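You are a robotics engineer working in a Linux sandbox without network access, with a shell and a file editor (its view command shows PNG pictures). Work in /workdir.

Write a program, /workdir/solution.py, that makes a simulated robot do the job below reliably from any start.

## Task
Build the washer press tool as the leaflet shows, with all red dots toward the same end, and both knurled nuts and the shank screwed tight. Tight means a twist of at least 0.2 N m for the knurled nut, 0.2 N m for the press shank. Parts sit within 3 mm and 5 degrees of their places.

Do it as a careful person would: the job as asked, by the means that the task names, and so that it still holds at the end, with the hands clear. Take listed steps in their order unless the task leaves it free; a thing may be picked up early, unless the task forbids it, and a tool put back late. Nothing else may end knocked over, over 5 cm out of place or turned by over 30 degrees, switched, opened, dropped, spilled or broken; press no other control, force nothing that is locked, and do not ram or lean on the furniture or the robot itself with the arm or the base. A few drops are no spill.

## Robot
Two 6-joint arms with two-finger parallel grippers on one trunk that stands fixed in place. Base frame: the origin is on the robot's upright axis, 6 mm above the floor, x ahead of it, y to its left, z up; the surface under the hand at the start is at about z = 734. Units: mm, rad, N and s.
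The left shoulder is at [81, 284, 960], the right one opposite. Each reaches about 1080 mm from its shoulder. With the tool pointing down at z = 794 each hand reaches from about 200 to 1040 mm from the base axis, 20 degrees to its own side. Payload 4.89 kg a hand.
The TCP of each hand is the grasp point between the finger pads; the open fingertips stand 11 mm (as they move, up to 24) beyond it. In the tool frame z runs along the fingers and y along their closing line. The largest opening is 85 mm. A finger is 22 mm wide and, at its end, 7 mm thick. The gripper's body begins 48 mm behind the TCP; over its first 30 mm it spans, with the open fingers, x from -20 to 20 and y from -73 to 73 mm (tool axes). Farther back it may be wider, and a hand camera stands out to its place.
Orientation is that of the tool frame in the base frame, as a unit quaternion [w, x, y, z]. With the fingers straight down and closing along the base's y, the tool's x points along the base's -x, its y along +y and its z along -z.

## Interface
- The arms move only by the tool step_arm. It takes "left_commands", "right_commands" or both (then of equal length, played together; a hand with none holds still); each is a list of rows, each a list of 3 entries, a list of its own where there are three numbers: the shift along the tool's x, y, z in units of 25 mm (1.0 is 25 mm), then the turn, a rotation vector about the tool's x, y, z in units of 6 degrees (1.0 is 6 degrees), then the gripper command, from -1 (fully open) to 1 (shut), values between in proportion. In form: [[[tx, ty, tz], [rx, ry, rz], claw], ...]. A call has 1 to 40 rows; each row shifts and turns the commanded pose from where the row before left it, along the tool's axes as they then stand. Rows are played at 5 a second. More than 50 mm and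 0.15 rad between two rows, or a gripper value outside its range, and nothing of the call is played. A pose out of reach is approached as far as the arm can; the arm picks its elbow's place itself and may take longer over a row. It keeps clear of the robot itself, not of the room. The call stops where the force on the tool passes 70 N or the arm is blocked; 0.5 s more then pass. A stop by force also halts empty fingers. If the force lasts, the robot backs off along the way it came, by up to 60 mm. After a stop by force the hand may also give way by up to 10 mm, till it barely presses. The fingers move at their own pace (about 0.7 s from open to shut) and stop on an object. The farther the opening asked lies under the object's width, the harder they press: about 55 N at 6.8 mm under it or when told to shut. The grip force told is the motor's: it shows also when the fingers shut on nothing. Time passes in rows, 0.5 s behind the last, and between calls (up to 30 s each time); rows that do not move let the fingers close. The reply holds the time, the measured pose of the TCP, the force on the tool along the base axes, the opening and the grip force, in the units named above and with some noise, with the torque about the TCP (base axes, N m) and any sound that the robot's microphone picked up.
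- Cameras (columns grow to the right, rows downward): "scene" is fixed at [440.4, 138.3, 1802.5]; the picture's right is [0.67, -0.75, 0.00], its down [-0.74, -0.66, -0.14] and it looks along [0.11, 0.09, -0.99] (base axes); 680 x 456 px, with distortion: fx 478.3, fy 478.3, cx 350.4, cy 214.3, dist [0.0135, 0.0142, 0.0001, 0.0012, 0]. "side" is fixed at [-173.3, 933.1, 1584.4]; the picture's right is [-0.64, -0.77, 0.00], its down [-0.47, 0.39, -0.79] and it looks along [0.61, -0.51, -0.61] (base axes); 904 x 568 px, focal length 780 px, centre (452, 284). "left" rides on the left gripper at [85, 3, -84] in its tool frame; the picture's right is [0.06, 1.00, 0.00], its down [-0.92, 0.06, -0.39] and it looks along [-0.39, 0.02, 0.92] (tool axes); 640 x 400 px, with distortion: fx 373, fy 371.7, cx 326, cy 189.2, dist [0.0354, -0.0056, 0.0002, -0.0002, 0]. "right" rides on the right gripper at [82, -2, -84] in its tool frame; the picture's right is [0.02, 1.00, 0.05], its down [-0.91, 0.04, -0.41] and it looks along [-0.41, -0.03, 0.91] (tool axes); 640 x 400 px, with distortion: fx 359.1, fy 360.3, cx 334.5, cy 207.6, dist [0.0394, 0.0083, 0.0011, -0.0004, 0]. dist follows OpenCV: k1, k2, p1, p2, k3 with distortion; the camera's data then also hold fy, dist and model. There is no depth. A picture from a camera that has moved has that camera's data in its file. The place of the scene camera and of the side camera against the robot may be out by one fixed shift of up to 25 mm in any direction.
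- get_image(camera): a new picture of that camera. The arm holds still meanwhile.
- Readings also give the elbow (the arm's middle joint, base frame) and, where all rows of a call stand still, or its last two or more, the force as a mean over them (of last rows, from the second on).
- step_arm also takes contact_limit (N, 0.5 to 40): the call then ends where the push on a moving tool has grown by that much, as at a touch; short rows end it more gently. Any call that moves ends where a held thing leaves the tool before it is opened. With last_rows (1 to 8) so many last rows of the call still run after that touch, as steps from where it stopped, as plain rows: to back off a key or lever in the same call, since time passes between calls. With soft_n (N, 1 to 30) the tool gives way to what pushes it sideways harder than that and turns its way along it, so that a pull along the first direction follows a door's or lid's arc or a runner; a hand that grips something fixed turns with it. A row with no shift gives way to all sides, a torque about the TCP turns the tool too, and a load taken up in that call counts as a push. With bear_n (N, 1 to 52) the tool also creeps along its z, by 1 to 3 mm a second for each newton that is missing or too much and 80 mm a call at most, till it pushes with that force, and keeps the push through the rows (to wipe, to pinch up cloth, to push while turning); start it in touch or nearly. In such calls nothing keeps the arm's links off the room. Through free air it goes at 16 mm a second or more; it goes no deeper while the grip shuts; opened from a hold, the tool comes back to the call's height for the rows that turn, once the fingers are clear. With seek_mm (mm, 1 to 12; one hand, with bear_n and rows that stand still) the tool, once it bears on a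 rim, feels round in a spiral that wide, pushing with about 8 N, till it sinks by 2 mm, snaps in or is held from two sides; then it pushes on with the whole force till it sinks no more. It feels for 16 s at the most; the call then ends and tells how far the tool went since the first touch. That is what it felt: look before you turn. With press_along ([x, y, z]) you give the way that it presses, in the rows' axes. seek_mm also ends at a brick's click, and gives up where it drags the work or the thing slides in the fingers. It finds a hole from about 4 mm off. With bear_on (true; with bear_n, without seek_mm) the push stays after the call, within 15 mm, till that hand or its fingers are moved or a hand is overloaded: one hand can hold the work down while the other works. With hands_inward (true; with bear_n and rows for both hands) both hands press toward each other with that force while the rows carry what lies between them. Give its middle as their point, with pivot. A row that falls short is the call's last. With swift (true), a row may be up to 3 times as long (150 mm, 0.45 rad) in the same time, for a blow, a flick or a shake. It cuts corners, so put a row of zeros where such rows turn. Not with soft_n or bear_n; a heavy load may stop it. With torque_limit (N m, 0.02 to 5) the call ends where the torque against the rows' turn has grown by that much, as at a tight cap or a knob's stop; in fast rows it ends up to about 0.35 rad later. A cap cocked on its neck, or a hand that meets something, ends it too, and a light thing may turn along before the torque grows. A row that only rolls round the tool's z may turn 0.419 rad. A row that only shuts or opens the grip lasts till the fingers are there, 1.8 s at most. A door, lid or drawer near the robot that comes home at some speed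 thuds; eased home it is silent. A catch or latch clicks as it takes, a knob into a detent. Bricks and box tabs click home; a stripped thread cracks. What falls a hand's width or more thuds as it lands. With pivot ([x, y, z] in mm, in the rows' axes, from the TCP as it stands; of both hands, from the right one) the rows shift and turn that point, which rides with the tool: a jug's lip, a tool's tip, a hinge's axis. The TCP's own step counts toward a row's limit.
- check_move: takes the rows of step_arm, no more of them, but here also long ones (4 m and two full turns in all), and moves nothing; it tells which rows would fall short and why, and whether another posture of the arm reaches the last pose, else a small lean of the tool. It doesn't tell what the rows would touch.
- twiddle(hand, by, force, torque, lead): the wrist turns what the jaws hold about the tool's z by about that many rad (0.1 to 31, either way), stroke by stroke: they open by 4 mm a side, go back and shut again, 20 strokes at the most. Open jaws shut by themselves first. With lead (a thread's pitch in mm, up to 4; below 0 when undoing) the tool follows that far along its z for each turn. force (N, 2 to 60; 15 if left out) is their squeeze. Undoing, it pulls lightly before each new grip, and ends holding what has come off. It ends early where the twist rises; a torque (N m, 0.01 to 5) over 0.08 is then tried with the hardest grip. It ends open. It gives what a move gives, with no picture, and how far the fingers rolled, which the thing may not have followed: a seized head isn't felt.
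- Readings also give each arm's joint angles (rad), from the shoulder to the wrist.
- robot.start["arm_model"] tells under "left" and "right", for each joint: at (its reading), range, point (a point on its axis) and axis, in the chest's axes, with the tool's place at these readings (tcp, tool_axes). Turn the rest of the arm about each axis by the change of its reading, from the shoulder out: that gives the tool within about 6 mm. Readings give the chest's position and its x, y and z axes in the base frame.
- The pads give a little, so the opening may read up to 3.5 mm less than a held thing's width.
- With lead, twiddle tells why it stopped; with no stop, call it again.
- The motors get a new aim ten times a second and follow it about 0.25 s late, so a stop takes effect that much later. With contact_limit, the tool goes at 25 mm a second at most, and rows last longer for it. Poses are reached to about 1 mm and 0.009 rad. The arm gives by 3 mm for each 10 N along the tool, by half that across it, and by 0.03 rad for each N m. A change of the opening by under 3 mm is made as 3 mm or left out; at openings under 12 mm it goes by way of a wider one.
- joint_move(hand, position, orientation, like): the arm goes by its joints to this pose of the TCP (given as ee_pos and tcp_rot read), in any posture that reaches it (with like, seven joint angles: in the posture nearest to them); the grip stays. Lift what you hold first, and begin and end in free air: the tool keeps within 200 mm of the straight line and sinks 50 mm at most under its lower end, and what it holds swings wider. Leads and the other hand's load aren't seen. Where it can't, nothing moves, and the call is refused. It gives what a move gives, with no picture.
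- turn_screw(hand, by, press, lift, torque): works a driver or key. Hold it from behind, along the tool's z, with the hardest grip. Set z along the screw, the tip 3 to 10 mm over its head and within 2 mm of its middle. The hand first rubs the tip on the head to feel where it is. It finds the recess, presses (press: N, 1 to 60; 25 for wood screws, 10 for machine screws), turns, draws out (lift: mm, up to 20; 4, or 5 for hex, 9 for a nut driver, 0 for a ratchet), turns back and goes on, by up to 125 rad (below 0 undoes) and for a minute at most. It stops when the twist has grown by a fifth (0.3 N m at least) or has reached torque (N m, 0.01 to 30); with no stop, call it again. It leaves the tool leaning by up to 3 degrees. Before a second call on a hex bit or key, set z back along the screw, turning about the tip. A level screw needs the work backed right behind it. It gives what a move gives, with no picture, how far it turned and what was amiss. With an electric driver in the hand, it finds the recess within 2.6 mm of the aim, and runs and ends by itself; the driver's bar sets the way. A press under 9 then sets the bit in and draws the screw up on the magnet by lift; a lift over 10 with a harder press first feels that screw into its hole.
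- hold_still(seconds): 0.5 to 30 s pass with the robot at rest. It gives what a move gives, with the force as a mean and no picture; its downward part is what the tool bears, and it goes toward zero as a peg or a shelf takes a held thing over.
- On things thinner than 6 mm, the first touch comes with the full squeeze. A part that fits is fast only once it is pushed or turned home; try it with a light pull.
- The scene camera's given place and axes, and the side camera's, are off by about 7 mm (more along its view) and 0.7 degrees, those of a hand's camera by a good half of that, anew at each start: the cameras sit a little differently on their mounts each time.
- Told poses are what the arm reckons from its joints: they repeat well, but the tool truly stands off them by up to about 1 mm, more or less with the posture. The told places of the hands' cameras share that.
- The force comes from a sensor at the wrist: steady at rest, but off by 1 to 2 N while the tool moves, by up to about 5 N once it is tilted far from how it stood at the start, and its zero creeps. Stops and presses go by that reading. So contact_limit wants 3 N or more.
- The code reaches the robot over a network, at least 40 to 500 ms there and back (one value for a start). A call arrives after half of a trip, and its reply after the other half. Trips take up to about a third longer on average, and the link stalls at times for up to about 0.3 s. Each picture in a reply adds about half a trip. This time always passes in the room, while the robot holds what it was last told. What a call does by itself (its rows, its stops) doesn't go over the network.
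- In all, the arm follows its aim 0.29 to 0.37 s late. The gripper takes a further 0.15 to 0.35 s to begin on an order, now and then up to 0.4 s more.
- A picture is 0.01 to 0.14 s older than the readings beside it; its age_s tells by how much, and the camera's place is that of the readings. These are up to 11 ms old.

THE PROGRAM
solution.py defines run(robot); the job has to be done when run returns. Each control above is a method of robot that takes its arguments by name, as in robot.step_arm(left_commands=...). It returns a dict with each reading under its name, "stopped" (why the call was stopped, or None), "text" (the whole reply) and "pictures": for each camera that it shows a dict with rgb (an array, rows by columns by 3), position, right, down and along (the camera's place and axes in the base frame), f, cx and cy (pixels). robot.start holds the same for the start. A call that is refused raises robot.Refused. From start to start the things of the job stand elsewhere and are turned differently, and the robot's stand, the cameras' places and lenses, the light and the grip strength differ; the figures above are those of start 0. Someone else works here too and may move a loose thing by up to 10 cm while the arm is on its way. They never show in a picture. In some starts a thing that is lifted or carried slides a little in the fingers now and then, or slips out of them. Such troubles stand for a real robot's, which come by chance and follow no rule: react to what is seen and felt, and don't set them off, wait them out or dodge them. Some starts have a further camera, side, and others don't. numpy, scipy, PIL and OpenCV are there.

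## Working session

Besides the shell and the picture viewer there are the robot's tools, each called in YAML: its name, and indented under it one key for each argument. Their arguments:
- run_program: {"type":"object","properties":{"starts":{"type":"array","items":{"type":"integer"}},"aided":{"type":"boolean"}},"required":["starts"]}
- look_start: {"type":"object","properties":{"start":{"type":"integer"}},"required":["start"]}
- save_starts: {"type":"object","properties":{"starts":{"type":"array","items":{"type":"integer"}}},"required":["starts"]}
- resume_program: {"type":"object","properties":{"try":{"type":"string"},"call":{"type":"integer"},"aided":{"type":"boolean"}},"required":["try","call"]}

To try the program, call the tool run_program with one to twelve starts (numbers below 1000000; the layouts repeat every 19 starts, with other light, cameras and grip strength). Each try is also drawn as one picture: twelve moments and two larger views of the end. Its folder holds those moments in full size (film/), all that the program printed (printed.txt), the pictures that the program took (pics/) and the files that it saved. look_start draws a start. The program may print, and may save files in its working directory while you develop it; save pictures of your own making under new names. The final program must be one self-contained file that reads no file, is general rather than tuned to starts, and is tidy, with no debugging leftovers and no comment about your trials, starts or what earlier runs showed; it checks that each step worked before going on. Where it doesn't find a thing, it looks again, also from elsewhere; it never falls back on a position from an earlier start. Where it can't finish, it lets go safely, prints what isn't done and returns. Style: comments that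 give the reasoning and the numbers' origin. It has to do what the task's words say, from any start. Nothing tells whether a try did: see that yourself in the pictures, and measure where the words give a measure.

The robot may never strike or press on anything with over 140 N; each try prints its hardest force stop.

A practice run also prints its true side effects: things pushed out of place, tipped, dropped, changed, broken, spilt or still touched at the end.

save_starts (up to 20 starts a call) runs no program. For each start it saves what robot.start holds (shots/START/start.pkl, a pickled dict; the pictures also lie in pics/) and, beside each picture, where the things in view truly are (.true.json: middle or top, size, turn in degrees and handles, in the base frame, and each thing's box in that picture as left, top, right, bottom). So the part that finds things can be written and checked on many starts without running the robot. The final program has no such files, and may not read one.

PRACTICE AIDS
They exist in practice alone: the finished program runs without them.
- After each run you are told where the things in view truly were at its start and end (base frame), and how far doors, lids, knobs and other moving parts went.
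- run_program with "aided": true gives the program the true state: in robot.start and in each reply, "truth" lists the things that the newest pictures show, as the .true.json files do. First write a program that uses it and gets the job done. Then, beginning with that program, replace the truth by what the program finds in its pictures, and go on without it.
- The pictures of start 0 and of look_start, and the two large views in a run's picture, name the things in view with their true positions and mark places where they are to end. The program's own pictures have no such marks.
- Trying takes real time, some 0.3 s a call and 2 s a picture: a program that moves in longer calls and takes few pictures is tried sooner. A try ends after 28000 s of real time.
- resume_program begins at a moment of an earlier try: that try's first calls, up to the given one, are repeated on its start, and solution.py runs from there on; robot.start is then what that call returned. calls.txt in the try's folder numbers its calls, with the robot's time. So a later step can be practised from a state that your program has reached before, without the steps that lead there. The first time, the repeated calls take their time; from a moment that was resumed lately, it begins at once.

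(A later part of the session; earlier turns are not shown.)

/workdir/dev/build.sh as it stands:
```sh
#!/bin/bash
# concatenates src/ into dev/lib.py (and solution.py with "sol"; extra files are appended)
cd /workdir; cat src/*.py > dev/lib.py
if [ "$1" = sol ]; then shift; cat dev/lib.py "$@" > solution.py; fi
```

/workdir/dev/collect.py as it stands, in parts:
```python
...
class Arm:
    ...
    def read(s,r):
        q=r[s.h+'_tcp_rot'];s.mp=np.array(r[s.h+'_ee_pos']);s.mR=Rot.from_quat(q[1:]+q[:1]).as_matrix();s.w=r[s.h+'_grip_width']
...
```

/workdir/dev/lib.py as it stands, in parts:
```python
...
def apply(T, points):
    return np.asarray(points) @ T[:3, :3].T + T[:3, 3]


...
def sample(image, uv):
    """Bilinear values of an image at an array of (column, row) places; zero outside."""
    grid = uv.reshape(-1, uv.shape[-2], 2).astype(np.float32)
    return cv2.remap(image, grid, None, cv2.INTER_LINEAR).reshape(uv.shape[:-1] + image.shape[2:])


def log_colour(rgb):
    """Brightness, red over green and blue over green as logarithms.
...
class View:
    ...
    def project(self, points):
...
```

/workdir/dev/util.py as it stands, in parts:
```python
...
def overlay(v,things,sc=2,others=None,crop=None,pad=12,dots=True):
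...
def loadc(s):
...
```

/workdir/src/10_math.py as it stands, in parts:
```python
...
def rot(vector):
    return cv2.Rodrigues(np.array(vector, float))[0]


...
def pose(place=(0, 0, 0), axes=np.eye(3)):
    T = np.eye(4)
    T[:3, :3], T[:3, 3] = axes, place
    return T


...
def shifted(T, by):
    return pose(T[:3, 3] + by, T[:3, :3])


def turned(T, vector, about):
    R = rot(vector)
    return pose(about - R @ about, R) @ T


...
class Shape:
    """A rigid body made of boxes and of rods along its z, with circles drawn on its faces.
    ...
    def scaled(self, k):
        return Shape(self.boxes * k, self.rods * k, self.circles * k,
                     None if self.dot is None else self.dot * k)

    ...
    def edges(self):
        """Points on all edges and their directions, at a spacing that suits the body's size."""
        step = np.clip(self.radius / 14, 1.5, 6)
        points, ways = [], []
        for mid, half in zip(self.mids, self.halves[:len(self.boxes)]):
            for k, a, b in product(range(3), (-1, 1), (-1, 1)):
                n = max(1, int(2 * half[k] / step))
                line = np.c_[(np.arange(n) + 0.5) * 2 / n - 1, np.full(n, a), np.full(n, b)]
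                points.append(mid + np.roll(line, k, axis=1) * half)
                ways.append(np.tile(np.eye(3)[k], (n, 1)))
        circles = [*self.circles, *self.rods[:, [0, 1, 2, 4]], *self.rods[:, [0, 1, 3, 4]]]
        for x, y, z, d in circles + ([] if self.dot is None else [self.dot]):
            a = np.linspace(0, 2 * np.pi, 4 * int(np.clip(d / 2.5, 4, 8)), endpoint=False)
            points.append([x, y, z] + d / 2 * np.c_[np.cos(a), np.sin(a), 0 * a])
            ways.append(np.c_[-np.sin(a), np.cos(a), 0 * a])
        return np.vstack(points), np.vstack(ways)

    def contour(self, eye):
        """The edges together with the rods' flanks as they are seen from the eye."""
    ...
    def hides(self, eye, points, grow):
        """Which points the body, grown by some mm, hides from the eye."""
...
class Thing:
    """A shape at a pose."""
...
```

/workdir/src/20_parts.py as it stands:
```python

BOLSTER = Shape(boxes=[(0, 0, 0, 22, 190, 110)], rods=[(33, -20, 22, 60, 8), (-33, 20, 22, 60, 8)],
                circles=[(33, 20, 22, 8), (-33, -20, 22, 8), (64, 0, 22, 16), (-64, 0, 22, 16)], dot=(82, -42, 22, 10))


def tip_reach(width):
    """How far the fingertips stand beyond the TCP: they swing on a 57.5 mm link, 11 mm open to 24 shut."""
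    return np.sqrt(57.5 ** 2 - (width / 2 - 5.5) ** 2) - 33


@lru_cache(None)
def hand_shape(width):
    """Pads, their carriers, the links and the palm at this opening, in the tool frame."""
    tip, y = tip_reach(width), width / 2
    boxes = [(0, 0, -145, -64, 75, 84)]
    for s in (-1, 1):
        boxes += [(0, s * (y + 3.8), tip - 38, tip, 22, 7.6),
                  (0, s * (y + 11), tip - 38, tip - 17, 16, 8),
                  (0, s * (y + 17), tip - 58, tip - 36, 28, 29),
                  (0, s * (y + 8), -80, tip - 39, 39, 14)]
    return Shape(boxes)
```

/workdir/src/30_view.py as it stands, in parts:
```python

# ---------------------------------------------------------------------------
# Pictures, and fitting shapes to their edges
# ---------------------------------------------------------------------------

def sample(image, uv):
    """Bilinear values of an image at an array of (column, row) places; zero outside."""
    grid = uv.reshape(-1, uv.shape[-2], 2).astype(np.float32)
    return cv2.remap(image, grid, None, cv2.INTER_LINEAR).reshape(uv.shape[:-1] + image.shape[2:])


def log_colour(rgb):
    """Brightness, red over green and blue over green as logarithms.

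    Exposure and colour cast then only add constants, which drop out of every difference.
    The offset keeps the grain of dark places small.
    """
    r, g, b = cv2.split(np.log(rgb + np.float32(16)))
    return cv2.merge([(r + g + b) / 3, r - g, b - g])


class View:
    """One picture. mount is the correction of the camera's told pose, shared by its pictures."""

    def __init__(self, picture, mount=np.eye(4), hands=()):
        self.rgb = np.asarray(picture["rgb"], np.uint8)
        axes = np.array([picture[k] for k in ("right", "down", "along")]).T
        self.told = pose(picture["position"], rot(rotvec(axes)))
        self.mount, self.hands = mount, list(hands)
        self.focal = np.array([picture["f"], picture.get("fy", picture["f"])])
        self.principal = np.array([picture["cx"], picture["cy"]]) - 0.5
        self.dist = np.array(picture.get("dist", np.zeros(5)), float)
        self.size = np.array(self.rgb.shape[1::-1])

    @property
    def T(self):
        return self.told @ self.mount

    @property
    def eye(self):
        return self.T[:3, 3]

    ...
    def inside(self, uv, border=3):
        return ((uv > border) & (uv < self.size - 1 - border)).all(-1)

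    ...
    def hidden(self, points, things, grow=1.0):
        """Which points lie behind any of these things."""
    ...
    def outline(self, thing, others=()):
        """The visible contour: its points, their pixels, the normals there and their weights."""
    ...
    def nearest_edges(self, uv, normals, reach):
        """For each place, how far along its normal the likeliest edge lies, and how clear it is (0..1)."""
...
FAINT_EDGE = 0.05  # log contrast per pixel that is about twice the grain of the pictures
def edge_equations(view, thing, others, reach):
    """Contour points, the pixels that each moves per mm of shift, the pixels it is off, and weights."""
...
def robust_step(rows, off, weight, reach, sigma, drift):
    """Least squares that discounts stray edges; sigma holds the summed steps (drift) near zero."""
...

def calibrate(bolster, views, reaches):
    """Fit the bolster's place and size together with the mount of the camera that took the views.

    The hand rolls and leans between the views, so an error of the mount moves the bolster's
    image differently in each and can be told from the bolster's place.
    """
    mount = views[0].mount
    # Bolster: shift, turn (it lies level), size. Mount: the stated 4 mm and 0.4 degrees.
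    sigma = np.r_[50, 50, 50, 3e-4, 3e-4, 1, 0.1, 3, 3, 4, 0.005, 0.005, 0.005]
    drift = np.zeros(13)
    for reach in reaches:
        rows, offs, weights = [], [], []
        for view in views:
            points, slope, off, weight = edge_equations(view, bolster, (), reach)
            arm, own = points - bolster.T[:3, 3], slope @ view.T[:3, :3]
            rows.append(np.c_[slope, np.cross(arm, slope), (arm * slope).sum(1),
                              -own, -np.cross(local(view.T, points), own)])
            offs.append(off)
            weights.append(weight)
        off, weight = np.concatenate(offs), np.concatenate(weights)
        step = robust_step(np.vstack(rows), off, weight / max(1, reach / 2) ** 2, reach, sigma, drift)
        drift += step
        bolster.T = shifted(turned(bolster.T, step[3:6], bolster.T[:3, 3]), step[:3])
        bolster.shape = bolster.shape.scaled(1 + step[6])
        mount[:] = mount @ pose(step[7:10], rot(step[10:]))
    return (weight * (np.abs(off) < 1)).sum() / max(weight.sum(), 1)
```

View /workdir/dev/a.jpg

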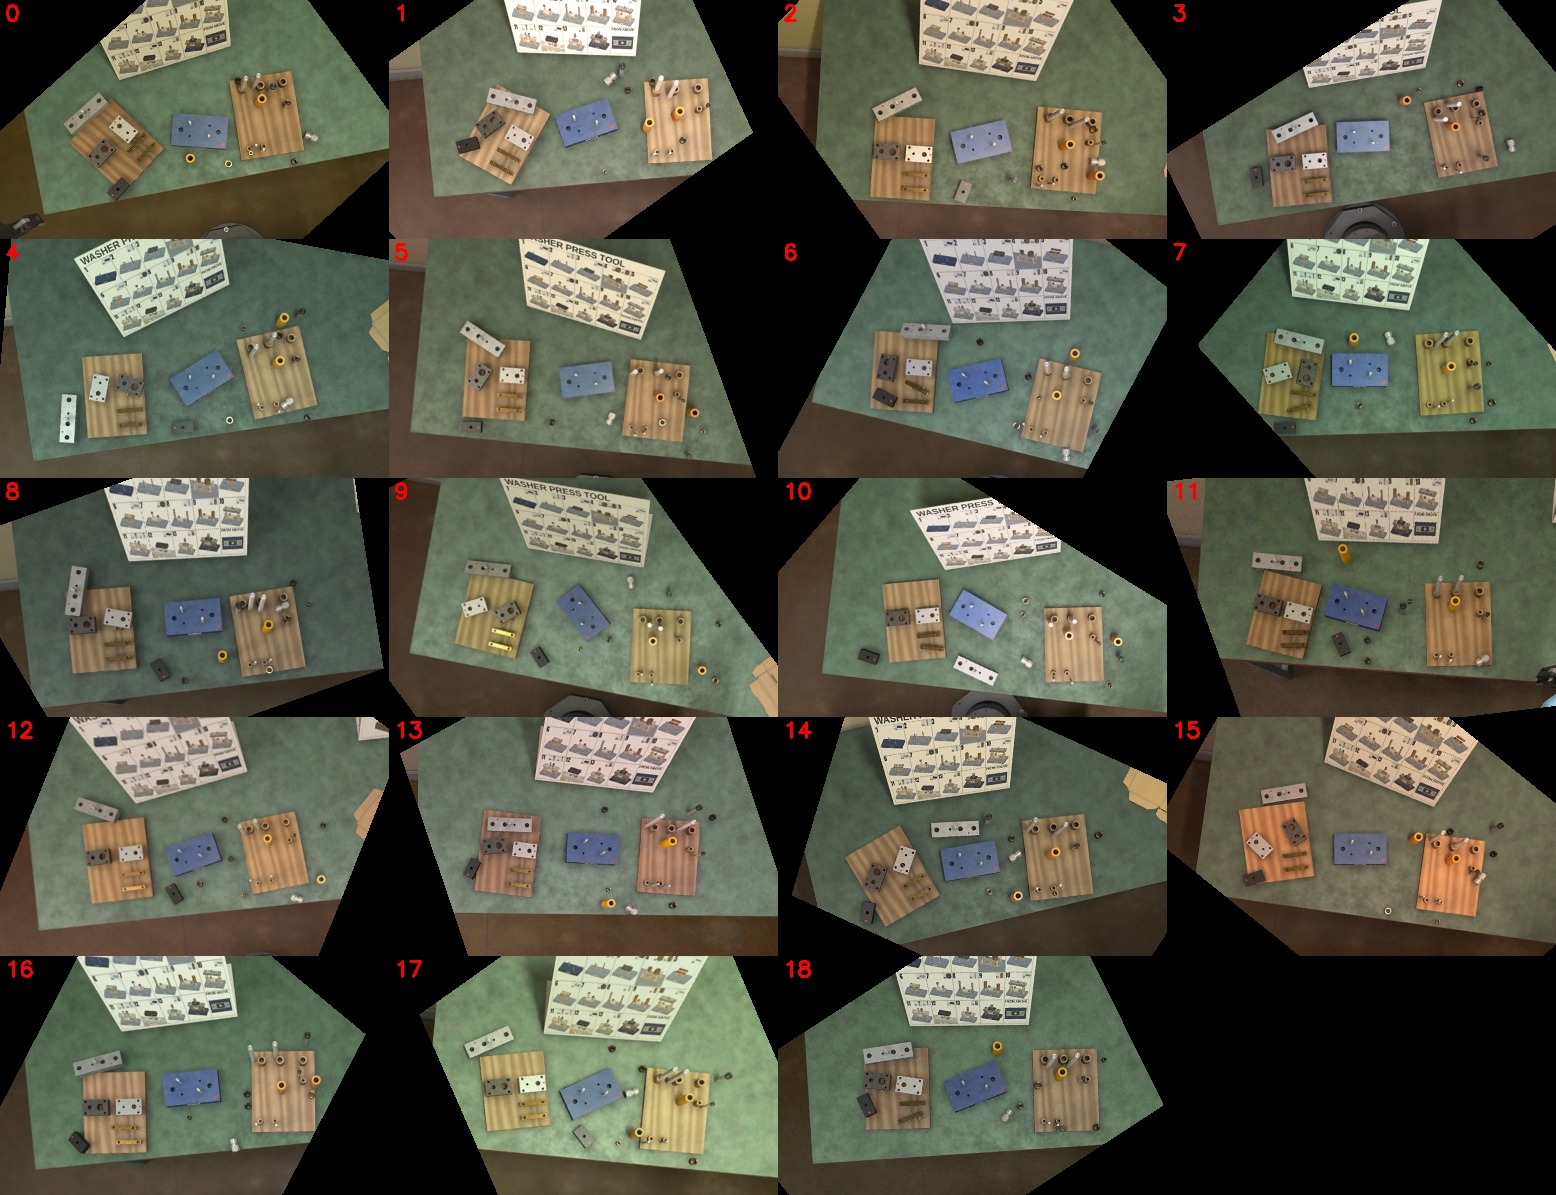

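```bash
cd /workdir && cat > dev/t4.py <<'E'
from util import *
from collections import defaultdict
L=defaultdict(list)
for s in range(19):
    V,M,tr,k,T=loadc(s)
    z0=tr[0]['foot_top_z'][0]
    for t in tr: L[t['name']].append((int(round((t['foot_top_z'][0]-z0)/k/2)*2),t['tilt']))
    v=V[0]; lc=log_colour(cv2.blur(v.rgb,(5,5)))
    def col(P): return np.median(sample(lc,v.project(np.array(P))[None])[0],0)
    g=np.random.RandomState(0).uniform(-1,1,(400,3))*[1,1,0]
    mat=col(T[:3,3]+g*[170,150,0]); bol=col(apply(T,g*[80,45,0]+[0,0,22]))
    sp=[t['centre'] for t in tr if t['name'] in('guide pillar','locating dowel')]; c=np.mean(sp,0); c[2]=z0+12
    print(s,'k %.3f'%k,'mat',mat,'bol',bol-mat,'wood',col(c+g*50)-mat,'leaf',col(T[:3,3]+[370,20,0]+g*[40,100,0])-mat,'floor',col(T[:3,3]+[-340,0,0]+g*[20,100,0])-mat)
from collections import Counter
for n in L: print(n,dict(Counter(L[n])))
E
cd dev && python t4.py
```

```text
0 k 1.031 mat [ 4.79 -0.13 -0.24] bol [0.07 0.02 0.37] wood [ 0.15  0.34 -0.15] leaf [0.34 0.17 0.03] floor [-0.55  0.29 -0.22]
1 k 1.030 mat [ 4.96 -0.06 -0.16] bol [ 0.02 -0.03  0.37] wood [ 0.25  0.24 -0.09] leaf [0.58 0.07 0.12] floor [-0.43  0.29  0.  ]
2 k 1.032 mat [ 4.81 -0.04 -0.22] bol [0.24 0.01 0.36] wood [ 0.19  0.27 -0.12] leaf [0.47 0.13 0.07] floor [-0.43  0.29  0.03]
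3 k 0.972 mat [ 4.78 -0.07 -0.14] bol [ 0.29 -0.    0.3 ] wood [ 0.17  0.28 -0.09] leaf [0.26 0.1  0.12] floor [-0.34  0.11  0.11]
4 k 1.032 mat [ 4.73 -0.19 -0.12] bol [ 0.1  -0.05  0.29] wood [ 0.29  0.28 -0.15] leaf [0.53 0.14 0.01] floor [-0.28  0.25 -0.07]
5 k 0.967 mat [ 4.79 -0.09 -0.19] bol [ 0.14 -0.04  0.3 ] wood [ 0.23  0.29 -0.12] leaf [0.56 0.14 0.04] floor [-0.59  0.26  0.01]
6 k 1.031 mat [ 4.82 -0.18 -0.1 ] bol [-0.01 -0.04  0.45] wood [ 0.16  0.32 -0.12] leaf [0.5  0.2  0.09] floor [-0.67  0.34 -0.12]
7 k 1.032 mat [ 4.74 -0.22 -0.18] bol [ 0.16 -0.    0.42] wood [ 0.16  0.28 -0.32] leaf [0.57 0.14 0.03] floor [-0.48  0.24 -0.09]
8 k 1.032 mat [ 4.59 -0.13 -0.09] bol [ 0.13 -0.05  0.34] wood [ 0.26  0.28 -0.16] leaf [0.74 0.14 0.02] floor [-0.27  0.24 -0.07]
9 k 0.939 mat [ 4.89 -0.11 -0.16] bol [-0.1  -0.01  0.33] wood [ 0.17  0.22 -0.2 ] leaf [0.28 0.13 0.01] floor [-0.54  0.12  0.06]
10 k 0.946 mat [ 4.91 -0.11 -0.14] bol [ 0.2  -0.01  0.38] wood [ 0.24  0.27 -0.1 ] leaf [0.49 0.15 0.1 ] floor [-0.52  0.14  0.12]
11 k 1.036 mat [ 4.63 -0.09 -0.23] bol [-0.01  0.    0.52] wood [ 0.26  0.33 -0.16] leaf [0.55 0.16 0.11] floor [-0.4   0.27 -0.  ]
12 k 0.940 mat [ 4.83 -0.09 -0.13] bol [-0.   -0.    0.38] wood [ 0.19  0.33 -0.19] leaf [0.42 0.16 0.07] floor [-0.33  0.34 -0.06]
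13 k 0.934 mat [ 4.89 -0.08 -0.1 ] bol [-0.08 -0.    0.37] wood [ 0.1   0.35 -0.09] leaf [0.37 0.17 0.06] floor [-0.51  0.33 -0.21]
14 k 1.032 mat [ 4.66 -0.1  -0.13] bol [ 0.09 -0.01  0.33] wood [ 0.21  0.29 -0.15] leaf [ 0.59  0.15 -0.02] floor [-0.44  0.24 -0.05]
15 k 0.963 mat [ 4.77  0.03 -0.21] bol [ 0.07 -0.04  0.35] wood [ 0.29  0.36 -0.2 ] leaf [0.38 0.12 0.04] floor [-0.74  0.25 -0.06]
16 k 1.022 mat [ 4.79 -0.19 -0.2 ] bol [ 0.04 -0.01  0.46] wood [ 0.31  0.36 -0.04] leaf [0.56 0.17 0.11] floor [-0.32  0.31  0.05]
17 k 1.031 mat [ 5.05 -0.14 -0.22] bol [-0.07 -0.02  0.33] wood [ 0.14  0.22 -0.13] leaf [0.32 0.11 0.07] floor [-0.56  0.23 -0.08]
18 k 1.032 mat [ 4.75 -0.15 -0.17] bol [-0.07  0.02  0.44] wood [ 0.17  0.29 -0.07] leaf [0.52 0.15 0.07] floor [-0.56  0.26 -0.08]
press tool bolster {(0, 0): 19}
die plate {(20, 0): 11, (18, 0): 4, (22, 0): 4}
stripper plate {(20, 0): 11, (18, 0): 4, (22, 0): 4}
punch plate {(0, 14): 1, (12, 0): 6, (0, 6): 1, (0, 0): 6, (0, 23): 1, (-2, 17): 1, (0, 7): 1, (0, 9): 1, (10, 0): 1}
backing plate {(12, 0): 3, (0, 0): 11, (0, 15): 1, (0, 11): 1, (14, 0): 1, (0, 12): 1, (10, 0): 1}
locating dowel {(12, 0): 38}
small die ring {(12, 0): 3, (0, 0): 15, (-2, 0): 1}
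strip guide {(20, 0): 22, (18, 0): 8, (22, 0): 8}
guide pillar {(12, 0): 38}
urethane spring {(0, 0): 16, (12, 0): 22}
small punch {(12, 0): 19}
large die ring {(0, 0): 12, (12, 0): 6, (-2, 0): 1}
```

```bash
cd /workdir && python - <<'E'
import re
s=open('src/10_math.py').read()
s=s.replace("""        circles = [*self.circles, *self.rods[:, [0, 1, 2, 4]], *self.rods[:, [0, 1, 3, 4]]]
""","""        ends = self.rods - (0, 0, 0, 0, 0.7)  # a chamfered end shows at the middle of its chamfer
        circles = [*self.circles, *ends[:, [0, 1, 2, 4]], *ends[:, [0, 1, 3, 4]]]
""")
open('src/10_math.py','w').write(s)
s=open('src/20_parts.py').read()
s='''# ---------------------------------------------------------------------------
# The kit, in its nominal sizes as measured in close-up pictures. All of it scales
# by one factor, which the bolster gives. A part's origin is the middle of its
# underside as it is built in, and its x points to the end with the red dot.
# ---------------------------------------------------------------------------

def plate(length, width, height, holes, dot=None, studs=()):
    return Shape([(0, 0, 0, height, length, width)], [(x, y, height, top, d) for x, y, top, d in studs],
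                 [(x, y, height, d) for x, y, d in holes], dot and (*dot[:2], height, dot[2]))


def spindle(*sections, bore=None, blind=False):
    """A round part from (length, diameter) sections, the lowest first."""
    tops = np.cumsum([length for length, _ in sections])
    mouths = [] if bore is None else [0] if blind else [0, tops[-1]]
    return Shape([], [(0, 0, top - length, top, d) for top, (length, d) in zip(tops, sections)],
                 [(0, 0, z, bore) for z in mouths])


STUDS, DOWELS, PILLARS = [(33, -20), (-33, 20)], [(33, 20), (-33, -20)], [(64, 0), (-64, 0)]
CORNERS = [(x, y, 8.5) for x, y in STUDS + DOWELS]
KIT = {  # kind: (how many, shape)
    "bolster": (1, plate(190, 110, 22, [(*p, 8.2) for p in DOWELS] + [(*p, 16.3) for p in PILLARS],
                         (82, -42, 10), [(*p, 60, 8) for p in STUDS])),
    "die plate": (1, plate(88, 54, 14, CORNERS + [(18, 0, 24.4), (-18, 0, 14.4)], (38, 0, 6))),
    "stripper plate": (1, plate(88, 54, 10, CORNERS + [(18, 0, 16.6), (-18, 0, 8.6)], (38, 0, 6))),
    "punch plate": (1, plate(164, 50, 18, [(*p, 16.3) for p in PILLARS] + [(18, 0, 16.2), (-18, 0, 8.2)],
                             (46, -16, 6), [(0, 0, 42, 10)])),
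    "backing plate": (1, plate(72, 40, 16, [(0, 0, 10.8)], (28, 0, 6))),
    "strip guide": (2, plate(88, 14, 8, [(33, 0, 8.8), (-33, 0, 8.8)])),
    "dowel": (2, spindle((46, 8))),
    "pillar": (2, spindle((110, 16))),
    "small ring": (1, spindle((14, 14), bore=8.4)),
    "large ring": (1, spindle((14, 24), bore=16.5)),
    "spring": (2, spindle((60, 30), bore=17)),
    "small punch": (1, spindle((55, 8), (7, 13))),
    "large punch": (1, spindle((55, 16), (7, 21))),
    "nut": (2, spindle((3.5, 19), (10, 22), bore=8.8)),
    "shank": (1, spindle((22, 25), (6, 20), (16, 25), bore=10.4, blind=True)),
    # Wooden sockets on the board of pins: not parts, but in the fingers' way and much like parts.
    "dowel socket": (2, spindle((14, 20), bore=9.2)),
    "pillar socket": (2, spindle((24.5, 28), bore=17.3)),
    "small socket": (1, spindle((21.6, 20), bore=9.2)),
    "large socket": (1, spindle((21.6, 28), bore=17.3)),
}
BOARD, RAIL = 12, 8  # thickness of the two boards, and of the rails that the thin plates lie on


'''+s[s.index('def tip_reach'):]
open('src/20_parts.py','w').write(s)

s=open('src/30_view.py').read()
s=s.replace('''def calibrate(bolster, views, reaches):''','''def best_views(views, point, count=6):
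    seeing = [v for v in views if v.inside(v.project(point), 8)]
    return sorted(seeing, key=lambda v: norm(v.eye - point))[:count]


# How far a fit may shift (mm) and turn (rad) a thing, along and about the base's axes.
RESTING = np.array([20, 20, 0.5, 1e-3, 1e-3, 0.3])
LOOSE = np.array([20, 20, 20, 0.3, 0.3, 0.3])


def fit(thing, views, others=(), reaches=(4, 3, 2, 1.5), sigma=RESTING):
    """The thing, moved to where its contour best lies on the edges in the views."""
    others = [t for t in others if t is not thing]
    drift = np.zeros(6)
    for reach in reaches if views else ():
        parts = [edge_equations(view, thing, others, reach) for view in views]
        points, slope, off, weight = map(np.concatenate, zip(*parts))
        rows = np.c_[slope, np.cross(points - thing.centre, slope)]
        step = robust_step(rows, off, weight / max(1, reach / 2) ** 2, reach, sigma, drift)
        drift += step
        thing = thing.at(shifted(turned(thing.T, step[3:], thing.centre), step[:3]))
    return thing


def match(thing, views, others=()):
    """The share of the thing's visible contour that lies on an edge, to within about a pixel."""
    hits, count = 0, 15  # the start keeps a few lucky points from making a match
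    for view in views:
        _, uv, normals, weight = view.outline(thing, others)
        if len(uv):
            off, clear = view.nearest_edges(uv, normals, 2)
            hits, count = hits + weight @ (clear * np.exp(-(off / 1.2) ** 2)), count + weight.sum()
    return hits / count


def calibrate(bolster, views, reaches):''')
open('src/30_view.py','w').write(s)
E
cat > src/40_find.py <<'E'
# ---------------------------------------------------------------------------
# Finding things
# ---------------------------------------------------------------------------

def level_grid(low, high, cell, z):
    x, y = np.meshgrid(np.arange(low[0], high[0], cell), np.arange(low[1], high[1], cell))
    return np.stack([x, y, np.full_like(x, z)], -1)


def doubled(ways):
    """Directions in the plane at twice their angle, so that opposite ones are the same."""
    return np.stack([ways[..., 0] ** 2 - ways[..., 1] ** 2, 2 * ways[..., 0] * ways[..., 1]], -1)


def level_edges(shape, axes):
    """The level edges that show from above when the shape is turned to these axes."""
    eye = shape.middle + 5000 * axes[2]
    points, ways = shape.contour(eye)
    keep = ~shape.hides(eye, points, -0.15) & (np.abs(ways @ axes[2]) < 0.5)
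    points, ways = points[keep] @ axes.T, ways[keep] @ axes.T
    keep = points[:, 2] > (shape.edges[0] @ axes[2]).min() + 1
    return points[keep], ways[keep]


class Relief:
    """The edges of many pictures, gathered on level planes over a part of the bench.

    An edge falls on the same spot in all pictures only on the plane at its own height, so
    matching a part's level edges plane by plane tests its outline and its height at once.
    """

    CELL = 1.25  # mm; about a pixel from the height of the survey

    def __init__(self, views, level, low, high):
        self.level, self.low = level, np.array(low[:2])
        self.size = tuple(int(n) for n in (high[:2] - self.low) / self.CELL)
        self.sheets, self.layers = [self.flatten(view) for view in views], {}

    def flatten(self, view):
        """The picture's edge directions, laid on the bench around the spot under the camera."""
        height = view.eye[2] - self.level
        grid = level_grid(view.eye - height, view.eye + height, self.CELL, self.level)
        uv = view.project(grid)
        coarse = grid[::6, ::6]
        free = ~view.hidden(coarse.reshape(-1, 3), view.hands, 3).reshape(coarse.shape[:2])
        weight = cv2.resize(free.astype(np.float32), grid.shape[1::-1]) * view.inside(uv, 5)
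        weight *= np.maximum(1 - (norm((grid - view.eye)[..., :2], axis=2) / height) ** 2, 0)
        flat = sample(log_colour(view.smooth), uv) * np.float32([1, 1.5, 1.2])
        dx, dy = (cv2.Scharr(flat, cv2.CV_32F, *order, scale=1 / 32) for order in ((1, 0), (0, 1)))
        xx, yy, xy = (np.einsum("ijk,ijk->ij", a, b) for a, b in ((dx, dx), (dy, dy), (dx, dy)))
        gain = weight / (xx + yy + FAINT_EDGE ** 2)
        return view.eye, grid[0, 0, :2], cv2.merge([(yy - xx) * gain, -2 * xy * gain, weight])

    def on_sheet(self, points, eye, corner):
        stretch = (eye[2] - self.level) / np.maximum(eye[2] - points[..., 2:], 1)
        return (eye[:2] + (points[..., :2] - eye[:2]) * stretch - corner) / self.CELL

    def layer(self, z):
        if z not in self.layers:
            total = np.zeros((*self.size[::-1], 3), np.float32)
            for eye, corner, sheet in self.sheets:
                a, b = self.on_sheet(np.array([[*self.low, z], [*self.low + self.CELL, z]]), eye, corner)
                total += cv2.warpAffine(sheet, np.c_[np.diag(b - a), a], self.size,
                                        flags=cv2.INTER_LINEAR | cv2.WARP_INVERSE_MAP)
            self.layers[z] = [total[..., k] / (total[..., 2] + 0.3) for k in (0, 1)]
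        return self.layers[z]

    def places(self, shape, axes, support, count):
        """The likeliest poses, with scores, of a shape that lies so turned on a support this high."""
        points, ways = level_edges(shape, axes)
        z = support - (shape.edges[0] @ axes[2]).min()
        heights = np.round(z + points[:, 2]) if axes[2, 2] > 0.9 else 4 * np.round((z + points[:, 2]) / 4)
        cells = np.round(points[:, :2] / self.CELL).astype(int)
        half, score = np.abs(cells).max(), 0
        for height, k in product(np.unique(heights), (0, 1)):
            kernel = np.zeros((2 * half + 1, 2 * half + 1), np.float32)
            np.add.at(kernel, tuple((cells + half).T[::-1]), doubled(ways)[:, k] * (heights == height))
            score = score + cv2.filter2D(self.layer(height)[k], -1, kernel / len(points), borderType=cv2.BORDER_CONSTANT)
        rows, columns = np.nonzero((score == cv2.dilate(score, np.ones((9, 9)))) & (score > 0.05))
        best = np.argsort(-score[rows, columns])[:count]
        return [(score[r, c], pose([*self.low + self.CELL * np.array([c, r]), z], axes))
                for r, c in zip(rows[best], columns[best])]

    def around_dot(self, shape, dot, count):
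        """The likeliest poses of a plate whose red dot is here. It may lean on a board's edge."""
        points, ways = level_edges(shape, np.eye(3))
        points, ways = points[::2] - shape.dot[:3], ways[::2]
        yaws = np.array([rot(a * Z) for a in np.arange(0, 2 * np.pi, 2 / shape.size[0])])
        found = []
        for tilt in product(np.linspace(-0.42, 0.42, 7), np.linspace(-0.28, 0.28, 7), [0]):
            axes = yaws @ rot(tilt)
            at = dot + points @ axes.transpose(0, 2, 1)
            total = sum((sample(sheet, self.on_sheet(at, eye, corner)) for eye, corner, sheet in
                         sorted(self.sheets, key=lambda s: norm(s[0] - dot))[:6]))
            score = (total[..., :2] * doubled(ways @ axes.transpose(0, 2, 1))).sum(2) / (total[..., 2] + 0.3)
            best = score.mean(1).argmax()
            found.append((score[best].mean(), pose(dot - axes[best] @ shape.dot[:3], axes[best])))
        return sorted(found, key=lambda f: -f[0])[:count]


def red_dots(views, level):
    """Where the rays through red specks of several pictures meet."""
    eyes, rays = [], []
    for view in views:
        colour = log_colour(view.smooth)
        # Red gains on green in both other channels; wood, brass and the orange springs lose blue.
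        red = colour[..., 1] + 0.7 * colour[..., 2]
        red = cv2.morphologyEx(red, cv2.MORPH_TOPHAT, np.ones((31, 31)))
        _, _, stats, centres = cv2.connectedComponentsWithStats(np.uint8(red > 0.3))
        for uv in centres[1:][stats[1:, cv2.CC_STAT_AREA] >= 8]:
            eyes.append(view.eye)
            rays.append(view.rays(uv)[0])
    eyes, rays, dots = np.reshape(eyes, (-1, 3)), np.reshape(rays, (-1, 3)), []
    while len(rays) > 1:
        heights = level + np.arange(5, 60, 1.5)
        tries = (eyes + rays * ((heights[:, None] - eyes[:, 2]) / rays[:, 2])[..., None]).reshape(-1, 1, 3)
        votes = np.maximum(1 - (norm(np.cross(tries - eyes, rays), axis=2) / 2) ** 2, 0)
        met = votes[votes.sum(1).argmax()] > 0
        if met.sum() < 2:
            break
        across = np.eye(3) - rays[met, :, None] * rays[met, None]
        dots.append(np.linalg.lstsq(across.sum(0), np.einsum("nij,nj->i", across, eyes[met]), rcond=None)[0])
        other = norm(np.cross(dots[-1] - eyes, rays), axis=1) > 6
        eyes, rays = eyes[other & ~met], rays[other & ~met]
    return dots


E
dev/build.sh; cat > dev/t5.py <<'E'
from util import *
NAME={'locating dowel':'dowel','small die ring':'small ring','large die ring':'large ring','guide pillar':'pillar','urethane spring':'spring','press tool bolster':'bolster'}
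for s in map(int,sys.argv[1:]):
    V,M,tr,k,T=loadc(s); views=V[1:]; z0=T[2,3]; t0=time.time()
    P=np.array([v.eye for v in views]); R=Relief([v for v in views if v.tag=='survey'],z0,P.min(0)-60,P.max(0)+[200,100,0]); t1=time.time()
    dots=red_dots(views,z0); t2=time.time()
    print(s,R.size,'relief %.1f dots %.1f'%(t1-t0,t2-t1),len(dots))
    for kind,(n,sh) in KIT.items():
        sh=sh.scaled(k); t0=time.time()
        if kind=='bolster': continue
        if sh.dot is not None: c=[p for d in dots[:8] for p in R.around_dot(sh,d,2)]
        elif kind=='strip guide': c=[p for a in np.arange(0,np.pi,.05) for p in R.places(sh,rot(a*Z),z0+20*k,3)]
        elif kind=='shank': c=[p for a in np.arange(0,2*np.pi,.15) for l in (0,12) for p in R.places(sh,rot(a*Z)@rot(Y*np.pi/2),z0+l*k,3)]
        else: c=[p for l in (0,12) for p in R.places(sh,np.eye(3),z0+l*k,10)]
        c.sort(key=lambda p:-p[0]); keep=[]
        for sc,Tc in c:
            t=Thing(kind,sh,Tc)
            if all(norm(t.centre-o.centre)>8 for _,o in keep): keep.append((sc,t))
        t1=time.time(); out=''
        for sc,t in keep[:7]:
            vs=best_views(views,t.centre); t=fit(t,vs,sigma=LOOSE if sh.dot is not None else RESTING)
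            d=min([norm(t.centre-x['centre']) for x in tr if NAME.get(x['name'],x['name'])==kind]+[99])
            out+=' %.2f/%.2f%s'%(sc,match(t,vs),'*' if d<3 else ' ')
        print('  %-14s %.1f %.1f'%(kind,t1-t0,time.time()-t1),out)
E
cd dev; python t5.py 0 9
```

```text
0 (493, 917) relief 1.0 dots 8.6 65
  die plate      2.5 0.3  0.82/0.85* 0.62/0.58  0.14/0.17  0.13/0.24  0.13/0.24  0.11/0.10  0.11/0.10 
  stripper plate 2.2 0.2  0.83/0.81* 0.66/0.68  0.14/0.18  0.13/0.22  0.12/0.22  0.11/0.11  0.11/0.10 
  punch plate    4.3 0.2  0.69/0.82* 0.18/0.23  0.17/0.25  0.15/0.23  0.15/0.12  0.12/0.27  0.11/0.26 
  backing plate  1.1 0.2  0.24/0.17  0.23/0.30  0.22/0.23  0.22/0.31  0.22/0.29  0.22/0.28  0.11/0.30 
  strip guide    2.0 0.2  0.74/0.78* 0.70/0.71* 0.53/0.51  0.52/0.58  0.35/0.33  0.32/0.31  0.31/0.29 
  dowel          0.1 0.1  0.74/0.72* 0.66/0.70* 0.42/0.21  0.40/0.24  0.39/0.24  0.39/0.28  0.38/0.50 
  pillar         0.2 0.1  0.47/0.19  0.44/0.28  0.44/0.18  0.44/0.16  0.43/0.19  0.43/0.24  0.41/0.21 
  small ring     0.1 0.1  0.71/0.21  0.64/0.33  0.61/0.33  0.59/0.78* 0.57/0.50  0.54/0.17  0.53/0.43 
  large ring     0.1 0.1  0.75/0.80* 0.46/0.36  0.41/0.34  0.38/0.33  0.36/0.37  0.35/0.44  0.35/0.34 
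  spring         0.2 0.2  0.84/0.66* 0.77/0.74* 0.42/0.34  0.41/0.30  0.23/0.25  0.21/0.14  0.20/0.21 
  small punch    0.2 0.1  0.65/0.69* 0.48/0.30  0.48/0.24  0.45/0.20  0.40/0.23  0.39/0.16  0.37/0.14 
  large punch    0.1 0.1  0.64/0.69  0.60/0.29  0.52/0.27  0.52/0.28  0.41/0.28  0.39/0.23  0.37/0.20 
  nut            0.2 0.1  0.71/0.77  0.57/0.36  0.53/0.50  0.44/0.50  0.41/0.35  0.39/0.36  0.39/0.42 
  shank          15.0 0.2  0.32/0.17  0.30/0.73  0.30/0.21  0.29/0.25  0.29/0.18  0.29/0.27  0.28/0.21 
  dowel socket   0.1 0.1  0.69/0.77  0.56/0.41  0.53/0.68  0.51/0.46  0.45/0.43  0.43/0.38  0.41/0.44 
  pillar socket  0.2 0.1  0.60/0.69  0.57/0.72  0.38/0.23  0.38/0.39  0.35/0.21  0.35/0.20  0.35/0.30 
  small socket   0.1 0.1  0.48/0.65  0.47/0.38  0.44/0.25  0.44/0.35  0.44/0.34  0.40/0.32  0.39/0.31 
  large socket   0.1 0.1  0.64/0.74  0.53/0.65  0.47/0.26  0.37/0.29  0.35/0.39  0.35/0.25  0.34/0.26 
9 (566, 933) relief 0.8 dots 0.7 25
  die plate      2.2 0.2  0.79/0.85* 0.63/0.64  0.18/0.22  0.12/0.11  0.12/0.20  0.12/0.13  0.07/0.32 
  stripper plate 2.0 0.2  0.85/0.87* 0.64/0.69  0.16/0.23  0.16/0.22  0.13/0.21  0.13/0.13  0.12/0.15 
  punch plate    3.9 0.2  0.61/0.80* 0.17/0.20  0.15/0.17  0.14/0.16  0.11/0.13  0.11/0.12  0.05/0.34 
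  backing plate  1.0 0.2  0.76/0.87* 0.25/0.18  0.23/0.30  0.21/0.32  0.20/0.28  0.18/0.25  0.16/0.13 
  strip guide    2.4 0.2  0.75/0.83* 0.72/0.81* 0.47/0.58  0.44/0.51  0.43/0.52  0.42/0.55  0.31/0.30 
  dowel          0.2 0.1  0.69/0.72* 0.67/0.73* 0.45/0.59  0.43/0.58  0.41/0.28  0.38/0.30  0.36/0.28 
  pillar         0.2 0.1  0.63/0.69* 0.55/0.66* 0.54/0.18  0.51/0.16  0.48/0.16  0.48/0.16  0.48/0.11 
  small ring     0.2 0.1  0.74/0.81* 0.60/0.27  0.56/0.41  0.56/0.41  0.55/0.22  0.51/0.44  0.50/0.37 
  large ring     0.1 0.1  0.75/0.83* 0.50/0.48  0.50/0.40  0.44/0.36  0.44/0.30  0.39/0.31  0.39/0.37 
  spring         0.2 0.2  0.83/0.80* 0.81/0.85* 0.48/0.30  0.39/0.37  0.22/0.23  0.22/0.15  0.21/0.24 
  small punch    0.2 0.1  0.66/0.71* 0.52/0.26  0.51/0.26  0.47/0.30  0.38/0.22  0.38/0.17  0.37/0.20 
  large punch    0.1 0.1  0.59/0.73  0.57/0.29  0.55/0.28  0.46/0.30  0.40/0.23  0.38/0.19  0.37/0.15 
  nut            0.2 0.1  0.71/0.74  0.66/0.76  0.58/0.60  0.55/0.49  0.54/0.56  0.42/0.36  0.41/0.37 
  shank          16.7 0.2  0.32/0.21  0.31/0.27  0.31/0.29  0.30/0.29  0.30/0.26  0.30/0.70  0.29/0.32 
  dowel socket   0.1 0.1  0.65/0.77  0.64/0.49  0.62/0.53  0.59/0.75  0.54/0.52  0.49/0.42  0.47/0.34 
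  pillar socket  0.2 0.1  0.59/0.73  0.56/0.70  0.48/0.48  0.47/0.60  0.44/0.30  0.36/0.32  0.36/0.28 
  small socket   0.1 0.1  0.56/0.72  0.50/0.45  0.48/0.41  0.41/0.59  0.41/0.44  0.39/0.29  0.39/0.34 
  large socket   0.1 0.1  0.68/0.76  0.51/0.68  0.49/0.36  0.44/0.44  0.39/0.58  0.39/0.31  0.37/0.29 
```

```bash
cd /workdir/dev && cat > t6.py <<'E'
from util import *
for s in range(19):
    V,M,tr,k,T=loadc(s); views=V[1:]
    out=''
    for cam in ('left','right'):
        vs=[v for v in views if v.cam==cam]
        g=np.random.RandomState(0).uniform(-1,1,(400,3))*[150,110,0]; g=g[(abs(g[:,0])>105)|(abs(g[:,1])>65)]
        C=[]
        for v in vs[:8]:
            uv=v.project(apply(T,g)); C.append(sample(log_colour(v.smooth),uv[None])[0][v.inside(uv)])
        mat=np.median(np.vstack(C),0); out+=f' {cam[0]} sd{np.std([np.median(c,0) for c in C],0)[1:]}'
        for t in tr:
            kind={'press tool bolster':'bolster'}.get(t['name'],t['name'])
            if kind not in ('bolster','backing plate') or t['tilt'] or (cam=='right' and kind!='bolster'): continue
            sh=KIT[kind][1].scaled(k); th=Thing(kind,sh,pose([*t['centre'][:2],t['foot_top_z'][0]],rot(Z*np.radians(t['yaw'])))); b=best_views(vs,th.centre)
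            if not b: continue
            th=fit(th,b,sigma=LOOSE); d=apply(th.T,sh.dot[:3]); b=[v for v in best_views(vs,d,20) if not v.hidden(d[None],v.hands)[0]]
            c=np.array([sample(log_colour(v.smooth),v.project(d)[None,None])[0,0] for v in b])-mat
            out+=f' {kind[:4]} n{len(b)} {np.median(c,0)[1:]}'
    print(s,out)
E
python t6.py; python - <<'E'
from util import *
V,M,tr,k,T=loadc(0)
sh=KIT['pillar'][1].scaled(k); t=Thing('p',sh,pose([795,27,746]))
sheet([overlay(v,[t],.6) for v in best_views(V[1:],t.centre,8)],4)
E
```

```text
0  l sd[0.01 0.01] bols n8 [1.11 0.03] back n3 [ 0.94 -0.11] r sd[0.01 0.01] bols n11 [1.19 0.25]
1  l sd[0.01 0.01] bols n9 [0.81 0.  ] back n6 [1.11 0.16] r sd[0.01 0.01] bols n15 [ 0.93 -0.2 ]
2  l sd[0.01 0.01] bols n7 [ 0.82 -0.2 ] back n7 [ 0.95 -0.06] r sd[0.02 0.01] bols n13 [ 0.92 -0.44]
3  l sd[0.01 0.01] bols n9 [1.03 0.26] back n7 [1.11 0.2 ] r sd[0.01 0.01] bols n11 [0.96 0.18]
4  l sd[0.01 0.  ] bols n12 [1.33 0.42] back n10 [0.91 0.18] r sd[0.01 0.01] bols n15 [1.37 0.35]
5  l sd[0.01 0.01] bols n12 [1.12 0.29] back n7 [ 0.86 -0.02] r sd[0.01 0.01] bols n16 [1.23 0.4 ]
6  l sd[0.01 0.01] bols n11 [ 1.14 -0.1 ] back n6 [ 0.92 -0.21] r sd[0.01 0.01] bols n16 [ 1.25 -0.08]
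7  l sd[0.01 0.01] bols n9 [ 1.01 -0.14] back n7 [ 0.67 -0.06] r sd[0.01 0.  ] bols n14 [ 1.16 -0.22]
8  l sd[0.01 0.01] bols n9 [1.16 0.11] back n6 [1.23 0.14] r sd[0.01 0.01] bols n17 [1.   0.07]
9  l sd[0.01 0.01] bols n12 [ 0.87 -0.02] back n10 [ 0.94 -0.1 ] r sd[0.01 0.  ] bols n13 [ 1.16 -0.09]
10  l sd[0.01 0.02] bols n12 [0.9  0.07] back n7 [ 1.1  -0.01] r sd[0.01 0.01] bols n12 [0.98 0.07]
11  l sd[0.01 0.01] bols n8 [ 0.94 -0.24] back n7 [ 1.15 -0.12] r sd[0.02 0.01] bols n12 [ 1.2  -0.42]
12  l sd[0.01 0.01] bols n10 [ 1.   -0.15] back n11 [0.88 0.18] r sd[0.01 0.01] bols n15 [ 1.02 -0.34]
13  l sd[0.01 0.01] bols n11 [ 0.99 -0.16] r sd[0.01 0.01] bols n12 [ 0.97 -0.02]
14  l sd[0.01 0.01] bols n11 [ 1.03 -0.14] r sd[0.01 0.01] bols n16 [ 1.25 -0.22]
15  l sd[0.01 0.01] bols n11 [0.91 0.11] back n3 [1.1  0.35] r sd[0.01 0.01] bols n12 [ 1.06 -0.01]
16  l sd[0.01 0.01] bols n9 [ 0.94 -0.29] r sd[0.01 0.01] bols n14 [ 0.93 -0.24]
17  l sd[0.01 0.01] bols n11 [0.96 0.11] back n9 [ 0.7 -0.1] r sd[0.01 0.01] bols n15 [0.95 0.26]
18  l sd[0.01 0.01] bols n11 [ 1.01 -0.26] back n7 [1.28 0.33] r sd[0.01 0.01] bols n15 [ 1.17 -0.18]
```

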